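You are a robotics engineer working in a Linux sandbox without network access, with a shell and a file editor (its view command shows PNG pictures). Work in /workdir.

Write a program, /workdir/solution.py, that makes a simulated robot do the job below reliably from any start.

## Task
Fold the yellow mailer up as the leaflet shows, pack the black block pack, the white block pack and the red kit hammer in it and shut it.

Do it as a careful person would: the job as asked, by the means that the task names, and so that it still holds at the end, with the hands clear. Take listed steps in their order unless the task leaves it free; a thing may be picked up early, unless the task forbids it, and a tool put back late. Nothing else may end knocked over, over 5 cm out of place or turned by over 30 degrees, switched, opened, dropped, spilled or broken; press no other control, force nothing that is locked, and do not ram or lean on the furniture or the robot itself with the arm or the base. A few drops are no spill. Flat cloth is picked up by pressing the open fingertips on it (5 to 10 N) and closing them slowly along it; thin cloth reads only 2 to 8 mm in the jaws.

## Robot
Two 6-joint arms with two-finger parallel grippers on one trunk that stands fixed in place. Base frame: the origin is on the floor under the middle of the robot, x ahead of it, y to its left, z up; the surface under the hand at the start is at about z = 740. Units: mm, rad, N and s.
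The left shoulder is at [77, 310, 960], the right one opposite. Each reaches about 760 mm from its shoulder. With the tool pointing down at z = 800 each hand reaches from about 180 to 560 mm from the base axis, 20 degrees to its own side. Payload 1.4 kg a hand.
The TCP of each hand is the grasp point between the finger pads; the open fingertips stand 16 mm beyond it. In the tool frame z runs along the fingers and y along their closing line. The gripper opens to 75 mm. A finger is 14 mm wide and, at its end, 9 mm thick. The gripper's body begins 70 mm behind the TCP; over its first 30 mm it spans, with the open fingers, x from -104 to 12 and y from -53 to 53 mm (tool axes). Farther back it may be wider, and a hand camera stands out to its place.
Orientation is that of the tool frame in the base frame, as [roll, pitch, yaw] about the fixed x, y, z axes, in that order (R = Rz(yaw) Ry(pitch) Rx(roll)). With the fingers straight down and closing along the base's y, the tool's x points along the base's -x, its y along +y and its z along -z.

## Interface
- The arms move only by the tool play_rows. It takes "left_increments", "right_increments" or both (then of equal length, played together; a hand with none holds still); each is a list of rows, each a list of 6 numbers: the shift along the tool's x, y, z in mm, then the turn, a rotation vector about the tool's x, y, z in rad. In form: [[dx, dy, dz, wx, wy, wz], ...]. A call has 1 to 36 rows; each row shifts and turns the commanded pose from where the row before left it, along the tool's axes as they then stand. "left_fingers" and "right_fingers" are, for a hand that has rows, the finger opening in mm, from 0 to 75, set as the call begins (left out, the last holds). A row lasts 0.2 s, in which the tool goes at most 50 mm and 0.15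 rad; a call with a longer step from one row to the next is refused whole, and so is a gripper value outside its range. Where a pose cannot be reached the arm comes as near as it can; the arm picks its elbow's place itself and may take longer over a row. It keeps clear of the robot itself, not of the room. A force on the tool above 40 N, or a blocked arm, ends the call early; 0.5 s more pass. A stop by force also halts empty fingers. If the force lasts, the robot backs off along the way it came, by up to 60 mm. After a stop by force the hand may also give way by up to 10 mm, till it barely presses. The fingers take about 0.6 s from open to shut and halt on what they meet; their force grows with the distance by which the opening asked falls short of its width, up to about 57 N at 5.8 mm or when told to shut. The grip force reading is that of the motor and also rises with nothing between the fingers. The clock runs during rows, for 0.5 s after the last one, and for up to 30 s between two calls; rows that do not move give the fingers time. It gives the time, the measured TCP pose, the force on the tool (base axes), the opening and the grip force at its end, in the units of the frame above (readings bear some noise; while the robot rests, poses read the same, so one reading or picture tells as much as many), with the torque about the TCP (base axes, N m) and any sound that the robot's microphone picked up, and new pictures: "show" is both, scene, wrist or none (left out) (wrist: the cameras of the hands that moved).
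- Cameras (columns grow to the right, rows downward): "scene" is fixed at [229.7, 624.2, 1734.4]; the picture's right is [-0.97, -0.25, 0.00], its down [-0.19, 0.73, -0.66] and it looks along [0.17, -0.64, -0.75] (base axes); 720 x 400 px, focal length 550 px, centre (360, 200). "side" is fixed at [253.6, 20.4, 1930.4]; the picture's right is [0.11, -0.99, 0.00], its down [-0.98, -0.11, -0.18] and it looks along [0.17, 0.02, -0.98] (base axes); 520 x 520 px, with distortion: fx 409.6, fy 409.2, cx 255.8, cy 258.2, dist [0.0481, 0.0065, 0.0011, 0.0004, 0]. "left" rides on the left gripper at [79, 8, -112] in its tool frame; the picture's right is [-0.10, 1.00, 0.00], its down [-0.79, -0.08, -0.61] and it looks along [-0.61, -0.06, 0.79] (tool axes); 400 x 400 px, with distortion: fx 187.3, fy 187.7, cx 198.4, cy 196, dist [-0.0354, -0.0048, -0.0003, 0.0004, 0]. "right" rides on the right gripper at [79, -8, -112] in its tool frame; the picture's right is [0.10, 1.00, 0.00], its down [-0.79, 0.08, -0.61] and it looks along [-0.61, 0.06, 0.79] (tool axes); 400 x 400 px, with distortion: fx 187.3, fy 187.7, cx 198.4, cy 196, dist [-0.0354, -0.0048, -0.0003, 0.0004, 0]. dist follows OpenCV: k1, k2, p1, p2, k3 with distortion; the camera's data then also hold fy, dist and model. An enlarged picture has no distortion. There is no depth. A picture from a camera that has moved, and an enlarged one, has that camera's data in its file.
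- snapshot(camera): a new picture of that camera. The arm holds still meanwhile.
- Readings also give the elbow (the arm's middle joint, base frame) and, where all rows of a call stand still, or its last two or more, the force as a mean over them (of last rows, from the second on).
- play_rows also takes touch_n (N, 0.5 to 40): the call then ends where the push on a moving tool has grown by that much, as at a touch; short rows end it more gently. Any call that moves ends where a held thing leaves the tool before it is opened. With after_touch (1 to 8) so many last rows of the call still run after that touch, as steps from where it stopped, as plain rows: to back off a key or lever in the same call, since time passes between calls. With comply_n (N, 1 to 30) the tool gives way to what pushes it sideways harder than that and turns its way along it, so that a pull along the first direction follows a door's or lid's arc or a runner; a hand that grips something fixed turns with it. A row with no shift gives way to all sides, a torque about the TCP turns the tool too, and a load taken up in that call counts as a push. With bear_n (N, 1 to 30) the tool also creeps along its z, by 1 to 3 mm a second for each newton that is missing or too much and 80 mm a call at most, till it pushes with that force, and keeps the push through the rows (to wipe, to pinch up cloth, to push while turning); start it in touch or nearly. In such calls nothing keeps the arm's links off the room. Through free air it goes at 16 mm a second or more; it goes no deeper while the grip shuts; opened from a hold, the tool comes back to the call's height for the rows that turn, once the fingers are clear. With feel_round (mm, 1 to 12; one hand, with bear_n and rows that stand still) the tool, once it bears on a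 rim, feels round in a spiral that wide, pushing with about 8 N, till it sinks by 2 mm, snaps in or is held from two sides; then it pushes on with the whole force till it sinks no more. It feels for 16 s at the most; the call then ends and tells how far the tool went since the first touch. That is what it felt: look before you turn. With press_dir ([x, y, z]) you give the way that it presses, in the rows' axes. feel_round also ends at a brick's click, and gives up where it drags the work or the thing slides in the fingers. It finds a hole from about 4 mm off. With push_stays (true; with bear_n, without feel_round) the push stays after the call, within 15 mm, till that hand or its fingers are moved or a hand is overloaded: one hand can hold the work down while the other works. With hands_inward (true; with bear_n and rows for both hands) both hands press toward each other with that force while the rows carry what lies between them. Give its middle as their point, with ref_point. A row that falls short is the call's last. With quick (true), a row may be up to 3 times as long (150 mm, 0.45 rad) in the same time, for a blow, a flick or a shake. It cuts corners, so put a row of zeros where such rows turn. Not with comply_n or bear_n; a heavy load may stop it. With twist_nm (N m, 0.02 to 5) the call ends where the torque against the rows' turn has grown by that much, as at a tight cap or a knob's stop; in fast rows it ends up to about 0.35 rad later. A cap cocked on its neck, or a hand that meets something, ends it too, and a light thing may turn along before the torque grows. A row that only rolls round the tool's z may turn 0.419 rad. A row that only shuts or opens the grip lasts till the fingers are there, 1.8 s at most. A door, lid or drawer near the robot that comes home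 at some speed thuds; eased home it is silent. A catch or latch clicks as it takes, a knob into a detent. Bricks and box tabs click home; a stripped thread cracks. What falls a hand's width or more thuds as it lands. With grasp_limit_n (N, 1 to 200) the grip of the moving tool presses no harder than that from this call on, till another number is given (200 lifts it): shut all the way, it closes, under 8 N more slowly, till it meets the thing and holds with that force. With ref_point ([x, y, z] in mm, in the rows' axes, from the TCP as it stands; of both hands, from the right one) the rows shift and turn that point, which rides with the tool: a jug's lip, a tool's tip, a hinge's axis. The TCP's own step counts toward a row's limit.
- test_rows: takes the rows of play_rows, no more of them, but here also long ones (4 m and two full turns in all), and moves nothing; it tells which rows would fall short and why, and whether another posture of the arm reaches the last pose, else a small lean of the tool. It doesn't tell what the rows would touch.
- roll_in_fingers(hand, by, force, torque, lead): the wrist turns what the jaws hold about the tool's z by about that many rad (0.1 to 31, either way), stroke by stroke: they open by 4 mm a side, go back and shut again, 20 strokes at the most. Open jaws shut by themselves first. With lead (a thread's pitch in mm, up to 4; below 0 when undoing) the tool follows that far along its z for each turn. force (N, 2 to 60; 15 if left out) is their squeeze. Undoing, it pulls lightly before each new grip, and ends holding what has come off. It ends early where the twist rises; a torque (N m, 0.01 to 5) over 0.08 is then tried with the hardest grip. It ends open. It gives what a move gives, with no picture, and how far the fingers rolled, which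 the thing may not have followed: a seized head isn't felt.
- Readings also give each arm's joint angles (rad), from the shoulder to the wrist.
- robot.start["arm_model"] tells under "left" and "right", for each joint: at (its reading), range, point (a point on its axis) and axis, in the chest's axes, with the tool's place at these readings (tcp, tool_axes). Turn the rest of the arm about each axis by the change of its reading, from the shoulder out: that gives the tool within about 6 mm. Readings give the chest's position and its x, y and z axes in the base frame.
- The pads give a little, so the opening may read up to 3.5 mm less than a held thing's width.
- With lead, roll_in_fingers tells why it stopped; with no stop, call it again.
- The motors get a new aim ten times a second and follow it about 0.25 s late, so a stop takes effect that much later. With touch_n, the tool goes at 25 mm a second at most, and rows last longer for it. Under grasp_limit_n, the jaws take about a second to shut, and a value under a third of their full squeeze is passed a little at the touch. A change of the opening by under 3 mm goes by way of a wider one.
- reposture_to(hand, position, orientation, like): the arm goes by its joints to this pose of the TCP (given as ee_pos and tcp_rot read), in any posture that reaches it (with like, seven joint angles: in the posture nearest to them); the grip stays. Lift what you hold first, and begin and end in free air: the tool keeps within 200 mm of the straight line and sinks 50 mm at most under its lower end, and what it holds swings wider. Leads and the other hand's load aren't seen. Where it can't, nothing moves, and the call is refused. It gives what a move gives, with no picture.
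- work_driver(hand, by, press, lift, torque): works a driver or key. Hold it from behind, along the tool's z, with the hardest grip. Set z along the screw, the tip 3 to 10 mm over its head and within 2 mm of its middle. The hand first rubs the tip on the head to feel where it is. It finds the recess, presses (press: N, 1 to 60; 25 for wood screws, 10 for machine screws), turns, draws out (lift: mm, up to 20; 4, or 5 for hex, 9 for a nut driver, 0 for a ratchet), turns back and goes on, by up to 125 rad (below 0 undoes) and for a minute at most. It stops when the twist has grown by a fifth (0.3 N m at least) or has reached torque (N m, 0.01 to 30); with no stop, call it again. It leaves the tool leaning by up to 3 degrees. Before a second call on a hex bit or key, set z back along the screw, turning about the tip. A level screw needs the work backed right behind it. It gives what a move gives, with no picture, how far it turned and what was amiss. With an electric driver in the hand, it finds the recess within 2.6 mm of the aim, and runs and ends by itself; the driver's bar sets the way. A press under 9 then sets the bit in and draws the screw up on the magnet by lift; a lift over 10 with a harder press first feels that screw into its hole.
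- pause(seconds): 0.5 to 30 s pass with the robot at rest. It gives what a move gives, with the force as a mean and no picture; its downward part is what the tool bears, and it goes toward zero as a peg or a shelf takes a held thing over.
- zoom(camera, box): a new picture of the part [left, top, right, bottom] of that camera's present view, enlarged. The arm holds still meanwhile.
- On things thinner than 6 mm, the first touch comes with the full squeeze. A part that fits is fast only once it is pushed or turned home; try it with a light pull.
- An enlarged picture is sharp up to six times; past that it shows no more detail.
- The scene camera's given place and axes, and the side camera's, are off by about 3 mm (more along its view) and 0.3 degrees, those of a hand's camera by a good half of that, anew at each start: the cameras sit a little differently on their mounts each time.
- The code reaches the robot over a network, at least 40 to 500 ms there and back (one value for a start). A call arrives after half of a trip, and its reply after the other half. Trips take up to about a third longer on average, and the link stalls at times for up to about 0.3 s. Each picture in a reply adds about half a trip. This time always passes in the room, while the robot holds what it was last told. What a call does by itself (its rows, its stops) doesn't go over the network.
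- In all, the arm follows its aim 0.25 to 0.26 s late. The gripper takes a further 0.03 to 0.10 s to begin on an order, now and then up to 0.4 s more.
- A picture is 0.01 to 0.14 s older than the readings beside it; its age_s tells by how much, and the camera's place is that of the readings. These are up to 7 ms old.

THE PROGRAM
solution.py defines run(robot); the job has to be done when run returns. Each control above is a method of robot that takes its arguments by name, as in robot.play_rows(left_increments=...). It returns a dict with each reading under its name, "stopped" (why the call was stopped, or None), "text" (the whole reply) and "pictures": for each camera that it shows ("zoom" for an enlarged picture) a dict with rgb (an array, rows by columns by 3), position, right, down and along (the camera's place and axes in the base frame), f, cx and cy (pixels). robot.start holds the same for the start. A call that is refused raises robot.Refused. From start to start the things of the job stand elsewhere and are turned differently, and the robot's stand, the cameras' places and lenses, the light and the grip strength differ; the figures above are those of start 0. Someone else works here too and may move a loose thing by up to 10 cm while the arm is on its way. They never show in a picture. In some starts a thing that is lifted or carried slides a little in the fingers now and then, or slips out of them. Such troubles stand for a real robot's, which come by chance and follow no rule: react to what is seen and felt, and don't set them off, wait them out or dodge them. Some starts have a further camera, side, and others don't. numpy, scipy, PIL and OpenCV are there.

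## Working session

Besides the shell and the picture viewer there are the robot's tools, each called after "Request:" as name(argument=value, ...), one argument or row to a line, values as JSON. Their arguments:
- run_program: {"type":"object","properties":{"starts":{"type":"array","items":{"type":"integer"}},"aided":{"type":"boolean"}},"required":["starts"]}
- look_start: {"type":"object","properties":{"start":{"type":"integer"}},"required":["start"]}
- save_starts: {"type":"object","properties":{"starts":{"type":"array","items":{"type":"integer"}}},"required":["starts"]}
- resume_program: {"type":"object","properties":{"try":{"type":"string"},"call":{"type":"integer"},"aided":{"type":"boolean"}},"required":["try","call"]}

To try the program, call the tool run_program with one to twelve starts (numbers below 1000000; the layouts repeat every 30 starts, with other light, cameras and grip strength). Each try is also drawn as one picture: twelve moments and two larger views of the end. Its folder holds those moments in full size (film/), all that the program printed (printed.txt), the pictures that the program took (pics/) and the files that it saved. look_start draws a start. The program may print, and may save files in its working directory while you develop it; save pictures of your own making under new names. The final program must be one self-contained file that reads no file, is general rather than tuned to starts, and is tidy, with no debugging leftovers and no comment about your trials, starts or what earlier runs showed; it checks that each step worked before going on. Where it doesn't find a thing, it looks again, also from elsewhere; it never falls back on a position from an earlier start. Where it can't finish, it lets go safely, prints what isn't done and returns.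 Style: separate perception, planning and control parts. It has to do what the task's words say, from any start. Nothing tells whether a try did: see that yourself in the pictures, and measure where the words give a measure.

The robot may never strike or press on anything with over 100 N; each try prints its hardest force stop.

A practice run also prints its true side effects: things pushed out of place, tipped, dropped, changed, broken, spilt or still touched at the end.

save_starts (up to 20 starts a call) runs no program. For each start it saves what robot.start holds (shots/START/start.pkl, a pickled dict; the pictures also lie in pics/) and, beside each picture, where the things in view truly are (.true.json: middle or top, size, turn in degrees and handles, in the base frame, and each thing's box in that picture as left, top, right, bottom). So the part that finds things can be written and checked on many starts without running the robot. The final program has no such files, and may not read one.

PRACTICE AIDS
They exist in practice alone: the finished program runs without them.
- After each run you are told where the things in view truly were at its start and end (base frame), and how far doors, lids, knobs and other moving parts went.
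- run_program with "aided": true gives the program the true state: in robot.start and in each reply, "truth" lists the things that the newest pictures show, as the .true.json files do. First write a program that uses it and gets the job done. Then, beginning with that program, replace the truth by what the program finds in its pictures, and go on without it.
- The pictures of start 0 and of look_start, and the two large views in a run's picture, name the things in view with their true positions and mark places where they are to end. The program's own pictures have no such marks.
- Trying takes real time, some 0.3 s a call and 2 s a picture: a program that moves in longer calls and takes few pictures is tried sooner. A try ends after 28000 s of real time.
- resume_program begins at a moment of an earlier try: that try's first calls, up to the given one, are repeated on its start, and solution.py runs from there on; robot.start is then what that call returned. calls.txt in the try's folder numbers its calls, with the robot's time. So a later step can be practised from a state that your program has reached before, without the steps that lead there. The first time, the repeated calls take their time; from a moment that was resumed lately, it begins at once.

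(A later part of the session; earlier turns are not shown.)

```bash
cd /workdir; ls; ls dev dev/old; wc -l dev/*.py
```

```text
dev
pics
runs
shots
solution.py
start0
dev:
__pycache__
base0.py
calib1.pkl
calib1.py
calib2.py
calib3.py
cam.py
geo.py
mk.sh
mont.py
old
p0_geometry.py
p1_card.py
p2_sight.py
p3_things.py
p4_room.py
p5_moves.py
p6_arms.py
planx.py
show.sh
x_dev.py
x_exp.py

dev/old:
p0_geometry.py
p1_card.py
p2_room.py
p3_moves.py
p4_arms.py
planx.py
x_dev.py
    26 dev/base0.py
    32 dev/calib1.py
    24 dev/calib2.py
    23 dev/calib3.py
    23 dev/cam.py
    74 dev/geo.py
    13 dev/mont.py
   273 dev/p0_geometry.py
    86 dev/p1_card.py
   255 dev/p2_sight.py
   125 dev/p3_things.py
   231 dev/p4_room.py
   501 dev/p5_moves.py
   121 dev/p6_arms.py
    14 dev/planx.py
   162 dev/x_dev.py
   152 dev/x_exp.py
  2135 total
```

```bash
cd /workdir/dev; cat p0_geometry.py p1_card.py
```

```text
from copy import copy
from functools import lru_cache
from itertools import islice

import cv2
import numpy as np
from scipy.linalg import block_diag
from scipy.spatial.distance import cdist
from scipy.spatial.transform import Rotation

# ---------------------------------------------------------------- geometry

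HANDS = ("left", "right")
SIGN = {"left": 1, "right": -1}
DOWN = np.diag([-1.0, 1.0, -1.0])
UP = np.array([0.0, 0.0, 1.0])


def unit(v):
    v = np.asarray(v, float)
    return v / np.linalg.norm(v)


def turn(axis, degrees):
    """Rotation matrix about an axis."""
    return cv2.Rodrigues(unit(axis) * np.radians(degrees))[0]


def rot_x(degrees):
    return turn((1, 0, 0), degrees)


def rot_y(degrees):
    return turn((0, 1, 0), degrees)


def rot_z(degrees):
    return turn((0, 0, 1), degrees)


def rotvec(matrix):
    return Rotation.from_matrix(matrix[:3, :3]).as_rotvec()


def frame(rotation=np.eye(3), origin=(0, 0, 0)):
    pose = np.eye(4)
    pose[:3, :3] = rotation
    pose[:3, 3] = origin
    return pose


def inverse(pose):
    return frame(pose[:3, :3].T, -pose[:3, :3].T @ pose[:3, 3])


def apply(pose, points):
    return np.asarray(points, float) @ pose[:3, :3].T + pose[:3, 3]


def hinge(point, axis, degrees):
    """Rigid turn about a line."""
    rotation = turn(axis, degrees)
    return frame(rotation, np.asarray(point, float) - rotation @ point)


def nudge(values):
    """Small pose change from a shift (mm) and a rotation vector (degrees)."""
    return frame(cv2.Rodrigues(np.radians(np.array(values[3:6], float)))[0], values[:3])


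def twist(before, after):
    """The small motion between two poses, as the shift of the base's origin and a rotation vector."""
    change = after @ inverse(before) - np.eye(4)
    return np.r_[change[:3, 3], change[2, 1], change[0, 2], change[1, 0]]


def shifted(pose, shift):
    return frame(origin=shift) @ pose


def backed(pose, distance):
    return pose @ frame(origin=(0, 0, -distance))


def blend(a, b, share):
    step = cv2.Rodrigues(rotvec(a[:3, :3].T @ b[:3, :3]) * share)[0]
    return frame(a[:3, :3] @ step, a[:3, 3] + share * (b[:3, 3] - a[:3, 3]))


def gap(a, b):
    """Distance (mm) and angle (degrees) between two poses."""
    cosine = (np.trace(a[:3, :3].T @ b[:3, :3]) - 1) / 2
    return np.linalg.norm(a[:3, 3] - b[:3, 3]), np.degrees(np.arccos(np.clip(cosine, -1, 1)))


def wrench(force=(0, 0, 0), point=(0, 0, 0), moment=(0, 0, 0)):
    """A force (N) at a point and a moment (N mm), as force and moment about the origin."""
    return np.r_[force, np.cross(point, force) + moment].astype(float)


def move_wrench(pose, load):
    return wrench(pose[:3, :3] @ load[:3], pose[:3, 3], pose[:3, :3] @ load[3:])


def pointing(z, x):
    """The rotation whose z axis is `z` and whose x axis is nearest to `x`."""
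    z = unit(z)
    y = unit(np.cross(z, x))
    return np.array([np.cross(y, z), y, z]).T


def heading(pose):
    return np.degrees(np.arctan2(pose[1, 0], pose[0, 0]))


def sin(degrees):
    return np.sin(np.radians(degrees))


def cos(degrees):
    return np.cos(np.radians(degrees))


def wrap(degrees):
    return (degrees + 180) % 360 - 180


# ---------------------------------------------------------------- arm model

JOINT_POINTS = np.array([[60, 0, -41], [80, 0, 0], [80, 0, 264], [325, 0, 324], [364.5, 0, 250], [325, 0, 214.7]])
JOINT_AXES = np.array([[0, 0, 1], [0, 1, 0], [0, 1, 0], [0, 1, 0], [1, 0, 0], [0, 0, 1]], float)
JOINT_TWISTS = np.array([frame(np.cross(np.eye(3), axis), np.cross(point, axis)) - np.diag([0, 0, 0, 1])
                         for point, axis in zip(JOINT_POINTS, JOINT_AXES)])
JOINT_LOW = np.array([-148, -88, -88, -178, -88, -118.0])
JOINT_HIGH = np.array([148, 118, 85, -2, 88, 118.0])
JOINT_STIFFNESS = np.array([80, 80, 80, 10, 10, 10.0])
TIP = frame(origin=(0, 0, 16))
TIP_AT_REST = frame(DOWN, (281, 0, 83.7)) @ TIP


def read_joints(reply, hand):
    """Joint angles in degrees, counted alike for both arms from the model's rest posture."""
    angles = np.degrees(reply[hand + "_joint angles"])[[0, 1, 3, 4, 5, 6]] - [0, 0, 90, 90, 90, 0]
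    return angles * [-SIGN[hand], 1, 1, 1, SIGN[hand], SIGN[hand]]


def read_tip(reply, hand):
    """Pose of the fingertips' middle as the motors give it."""
    rotation = Rotation.from_euler("xyz", reply[hand + "_tcp_rot"]).as_matrix()
    return frame(rotation, reply[hand + "_ee_pos"]) @ TIP


def link_frames(hand, joints):
    """The pose of each link, for one set of joint angles or many."""
    pose, frames = frame(origin=(0, 300 * SIGN[hand], 960)), []
    for twist, angle in zip(JOINT_TWISTS, np.radians(joints).T):
        angle = angle[..., None, None]
        pose = pose @ (np.eye(4) + np.sin(angle) * twist + (1 - np.cos(angle)) * twist @ twist)
        frames.append(pose)
    return frames


def forward(hand, joints):
    return link_frames(hand, joints)[-1] @ TIP_AT_REST


def joint_torques(hand, joints, load):
    """What each motor bears (N m) for a load: force (N) and its moment about the base's origin (N mm)."""
    frames = np.stack(link_frames(hand, joints), -3)[..., :3, :]
    axes = (frames[..., :3] @ JOINT_AXES[..., None])[..., 0]
    points = (frames[..., :3] @ JOINT_POINTS[..., None])[..., 0] + frames[..., 3]
    return (axes * (load[..., None, 3:] - np.cross(points, load[..., None, :3]))).sum(-1) / 1000


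def joint_bends(hand, joints, load):
    """How far (degrees) each joint gives way under a load."""
    return np.degrees(joint_torques(hand, joints, load) / JOINT_STIFFNESS)


def compliance(hand, joints):
    """How far (mm) the fingertips give way for each newton on them, as a matrix."""
    levers = np.array([joint_torques(hand, joints, wrench(axis, forward(hand, joints)[:3, 3])) for axis in np.eye(3)])
    return 1000 * levers / JOINT_STIFFNESS @ levers.T


def solve_joints(hand, tip):
    """Closed-form joint angles for one or many fingertip poses, and the reach (mm) that the arm has to spare."""
    wrist = tip[..., :3, :] @ (-44, 0, -182.3, 1) - (60, 300 * SIGN[hand], 960)
    base = np.arctan2(wrist[..., 1], wrist[..., 0])
    r = tip[..., :3, :3] @ DOWN
    c, s = np.cos(base)[..., None], np.sin(base)[..., None]
    ahead, aside = c * r[..., 0, :] + s * r[..., 1, :], c * r[..., 1, :] - s * r[..., 0, :]
    pitch = np.arctan2(ahead[..., 2], r[..., 2, 2])
    yaw = -np.arcsin(np.clip(aside[..., 2], -1, 1))
    roll = np.arctan2(aside[..., 0], aside[..., 1])
    out = np.hypot(wrist[..., 0], wrist[..., 1]) - 20 + 74 * np.sin(pitch)
    up = wrist[..., 2] + 74 * np.cos(pitch)
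    upper, lower, span = 264.0, np.hypot(245, 60), np.hypot(out, up)
    bend = np.arccos(np.clip((span ** 2 - upper ** 2 - lower ** 2) / (2 * upper * lower), -1, 1))
    shoulder = np.arctan2(out, up) - np.arctan2(lower * np.sin(bend), upper + lower * np.cos(bend))
    elbow = bend - np.arctan2(245, 60)
    joints = np.degrees(np.stack([base, shoulder, elbow, pitch - shoulder - elbow, yaw, roll], -1))
    return joints, upper + lower - span


def reach_margin(hand, tip):
    """Room left to the nearest joint limit (degrees) or to the stretched arm (mm)."""
    joints, spare = solve_joints(hand, tip)
    return np.minimum(spare, np.minimum(joints - JOINT_LOW, JOINT_HIGH - joints).min(-1))


class ArmErrors:
    """How an arm differs from what its motors tell: the joints' zeros, the seat of its base, that of its camera."""

    SPREAD = np.r_[0.7, 1, 1, 2, 2, 3, 7, 7, 5, 0.6, 0.8, 0.3, 1.5, 2, 3.5, 0.15, 0.15, 0.15]

    def __init__(self, hand, values=np.zeros(18)):
        self.hand, self.values, self.zeros = hand, values, values[:6]
        foot = frame(origin=(60, 300 * SIGN[hand], 920))
        self.seat = foot @ nudge(values[6:12]) @ inverse(foot)

    def true_tip(self, joints):
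        return self.seat @ forward(self.hand, joints + self.zeros)

    def true_camera(self, joints, mount):
        return self.true_tip(joints) @ nudge(self.values[12:]) @ mount

    def motor_joints(self, tip, load=np.zeros(6)):
        """The joint angles to command so that the soft arm truly comes to `tip` and there puts on `load`."""
        joints, _ = solve_joints(self.hand, inverse(self.seat) @ tip)
        return joints + joint_bends(self.hand, joints, load) - self.zeros


def _chain(a, b, count, radius):
    return [(*p, radius) for p in np.linspace(a, b, count)]


ARM_BALLS = {
    1: np.array(_chain((80, 0, 40), (80, 0, 264), 5, 45)),
    2: np.array(_chain((110, 0, 315), (325, 0, 324), 7, 40)),
    3: np.array(_chain((365, 0, 250), (405, 0, 250), 2, 36) + [(365, 0, 295, 34)]),
}
BODY_BALLS = np.array(
    _chain((-44, 0, -112), (-44, 0, -190), 4, 32)
    + [(x, y, -85, 16) for x in (-88, -60, -32, -4) for y in (-32, 0, 32)]
    + _chain((10, 0, -135), (65, 0, -135), 4, 9) + [(88, 0, -134, 19), (-86, 0, -108, 20)])
FINGER_BALLS = np.array(
    [(-3, 4, -2, 4.5), (3, 4, -2, 4.5), (-13, 5, -13, 5), (2, 5, -13, 5), (-23, 6, -24, 6), (-10, 6, -24, 6),
     (2, 6, -24, 6), (-35, 9, -39, 9), (-17, 9, -39, 9), (0, 9, -39, 9), (-52, 12, -59, 12), (-28, 12, -58, 12),
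     (-2, 12, -58, 12), (-72, 13, -71, 12), (-90, 13, -75, 12), (-45, 14, -76, 14), (-4, 14, -76, 14)], float)


def hand_balls(opening):
    """Spheres (x, y, z, radius) that cover a gripper, in the fingertips' frame."""
    finger = FINGER_BALLS + (0, opening / 2, 0, 0)
    return np.vstack([finger, finger * (1, -1, 1, 1), BODY_BALLS])


def moved_balls(pose, balls):
    middles = balls[..., :3] @ np.swapaxes(pose[..., :3, :3], -1, -2) + pose[..., None, :3, 3]
    return np.concatenate([middles, np.broadcast_to(balls[..., 3:], (*middles.shape[:-1], 1))], -1)


def arm_balls(hand, joints, opening):
    """Spheres that cover an arm, the fingers' first, for one set of joint angles or many."""
    frames = link_frames(hand, joints)
    parts = [(frames[-1] @ TIP_AT_REST, hand_balls(opening))] + [(frames[i], b) for i, b in ARM_BALLS.items()]
    return np.concatenate([moved_balls(pose, balls) for pose, balls in parts], -2)


def ball_gap(a, b):
    a, b = a.reshape(-1, 4), b.reshape(-1, 4)
    return (cdist(a[:, :3], b[:, :3]) - a[:, None, 3] - b[None, :, 3]).min()


# ---------------------------------------------------------------- the mailer's shape
# Mailer frame: origin on the table under the floor's middle, x toward the lid, y to the left.

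TABLE = 740.0
CARD = 2.8
SIDES = {"left": 1, "right": -1}


class Panel:
    """A flat piece of the blank. Its own frame sits on its crease: x points away from the crease, z is up."""

    def __init__(self, parent, crease, outward, outline):
        self.parent = parent
        along = np.array([*outward, 0.0])
        self.flat = frame(np.array([along, np.cross(UP, along), UP]).T, (*crease, CARD / 2))
        corners = apply(inverse(self.flat), [(*p, CARD / 2) for p in outline])
        edges = np.roll(corners, -1, 0) - corners
        self.corners = corners if np.cross(corners, edges)[:, 2].sum() > 0 else corners[::-1]
        edges = np.roll(self.corners, -1, 0) - self.corners
        self.normals = np.cross(edges, UP) / np.linalg.norm(edges, axis=1)[:, None]
        self.offsets = (self.normals * self.corners).sum(1)
        self.length = self.corners[:, 0].max()
        self.stiffness = 0.0274 * np.ptp(self.corners[abs(self.corners[:, 0]) < 1, 1]) if parent else 0

    def distance(self, points):
        """Distance from the card's surface of points given in the panel's frame."""
        outside = np.maximum((points @ self.normals.T - self.offsets).max(-1), 0)
        return np.hypot(outside, np.maximum(abs(points[..., 2]) - CARD / 2, 0))


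def _panels():
    def both(half):
        return half + [(u, -v) for u, v in half[::-1]]

    panels = {
        "floor": Panel(None, (0, 0), (1, 0), both([(-66.5, 108), (66.5, 108)])),
        "front": Panel("floor", (-66.5, 0), (-1, 0), both([(-66.5, 106), (-137.7, 106)])),
        "back": Panel("floor", (66.5, 0), (1, 0), both([(66.5, 105.5), (137.5, 105.5)])),
        "lid": Panel("back", (137.5, 0), (1, 0), both([(137.5, 98), (267.3, 98)])),
        "tuck": Panel("lid", (267.3, 0), (1, 0),
                      both([(267.3, 92.7), (310, 92.7), (319, 91), (326, 86), (330.7, 79), (332.5, 70)])),
    }
    ear = [(135.5, 106), (133, 143), (119.5, 167.5), (74, 167.5), (69.7, 163.5), (69.7, 106)]
    wing = [(142, 98), (142, 104), (144.5, 113), (152.5, 128), (171, 145), (194.5, 159), (239, 159), (260, 98)]
    for side, s in SIDES.items():
        def add(name, parent, crease, outline):
            panels[f"{side} {name}"] = Panel(parent, (crease[0], s * crease[1]), (0, s), [(u, s * v) for u, v in outline])

        add("front ear", "front", (-66.5, 106), [(-u, v) for u, v in ear])
        add("back ear", "back", (66.5, 106), ear)
        add("wing", "lid", (137.5, 98), wing)
        add("outer", "floor", (0, 108), [(-68.2, 108), (-68.2, 180.2), (68.2, 180.2), (68.2, 108)])
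        add("top", f"{side} outer", (0, 180.2), [(-64, 180.2), (-64, 186), (64, 186), (64, 180.2)])
        add("inner", f"{side} top", (0, 186), [(-64, 186), (-61, 255.3), (61, 255.3), (64, 186)])
    return panels


PANELS = _panels()


@lru_cache(4000)
def _crease_frames(angles):
    frames = {}
    for (name, panel), angle in zip(PANELS.items(), angles):
        base = frames[panel.parent] @ inverse(PANELS[panel.parent].flat) if panel.parent else np.eye(4)
        c, s = cos(angle), sin(angle)
        frames[name] = base @ panel.flat @ frame([[c, 0, -s], [0, 1, 0], [s, 0, c]])
    return frames


def crease_frames(angles):
    """Every panel's frame in the mailer frame, for crease angles in degrees (flat where none is given)."""
    return _crease_frames(tuple(angles.get(name, 0) for name in PANELS))


def set_angle(most):
    """The angle that a crease keeps after it was folded this far."""
    return max(0.0, 0.557 * most - 7)


def crease_moment(name, angle, kept=0.0):
    """The moment (N mm) that holds a crease at this angle, if it has kept the angle `kept` so far."""
    elastic = max(12.6, 7 + 0.443 * abs(angle))
    return PANELS[name].stiffness * np.clip(angle - kept, -elastic, elastic)
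```

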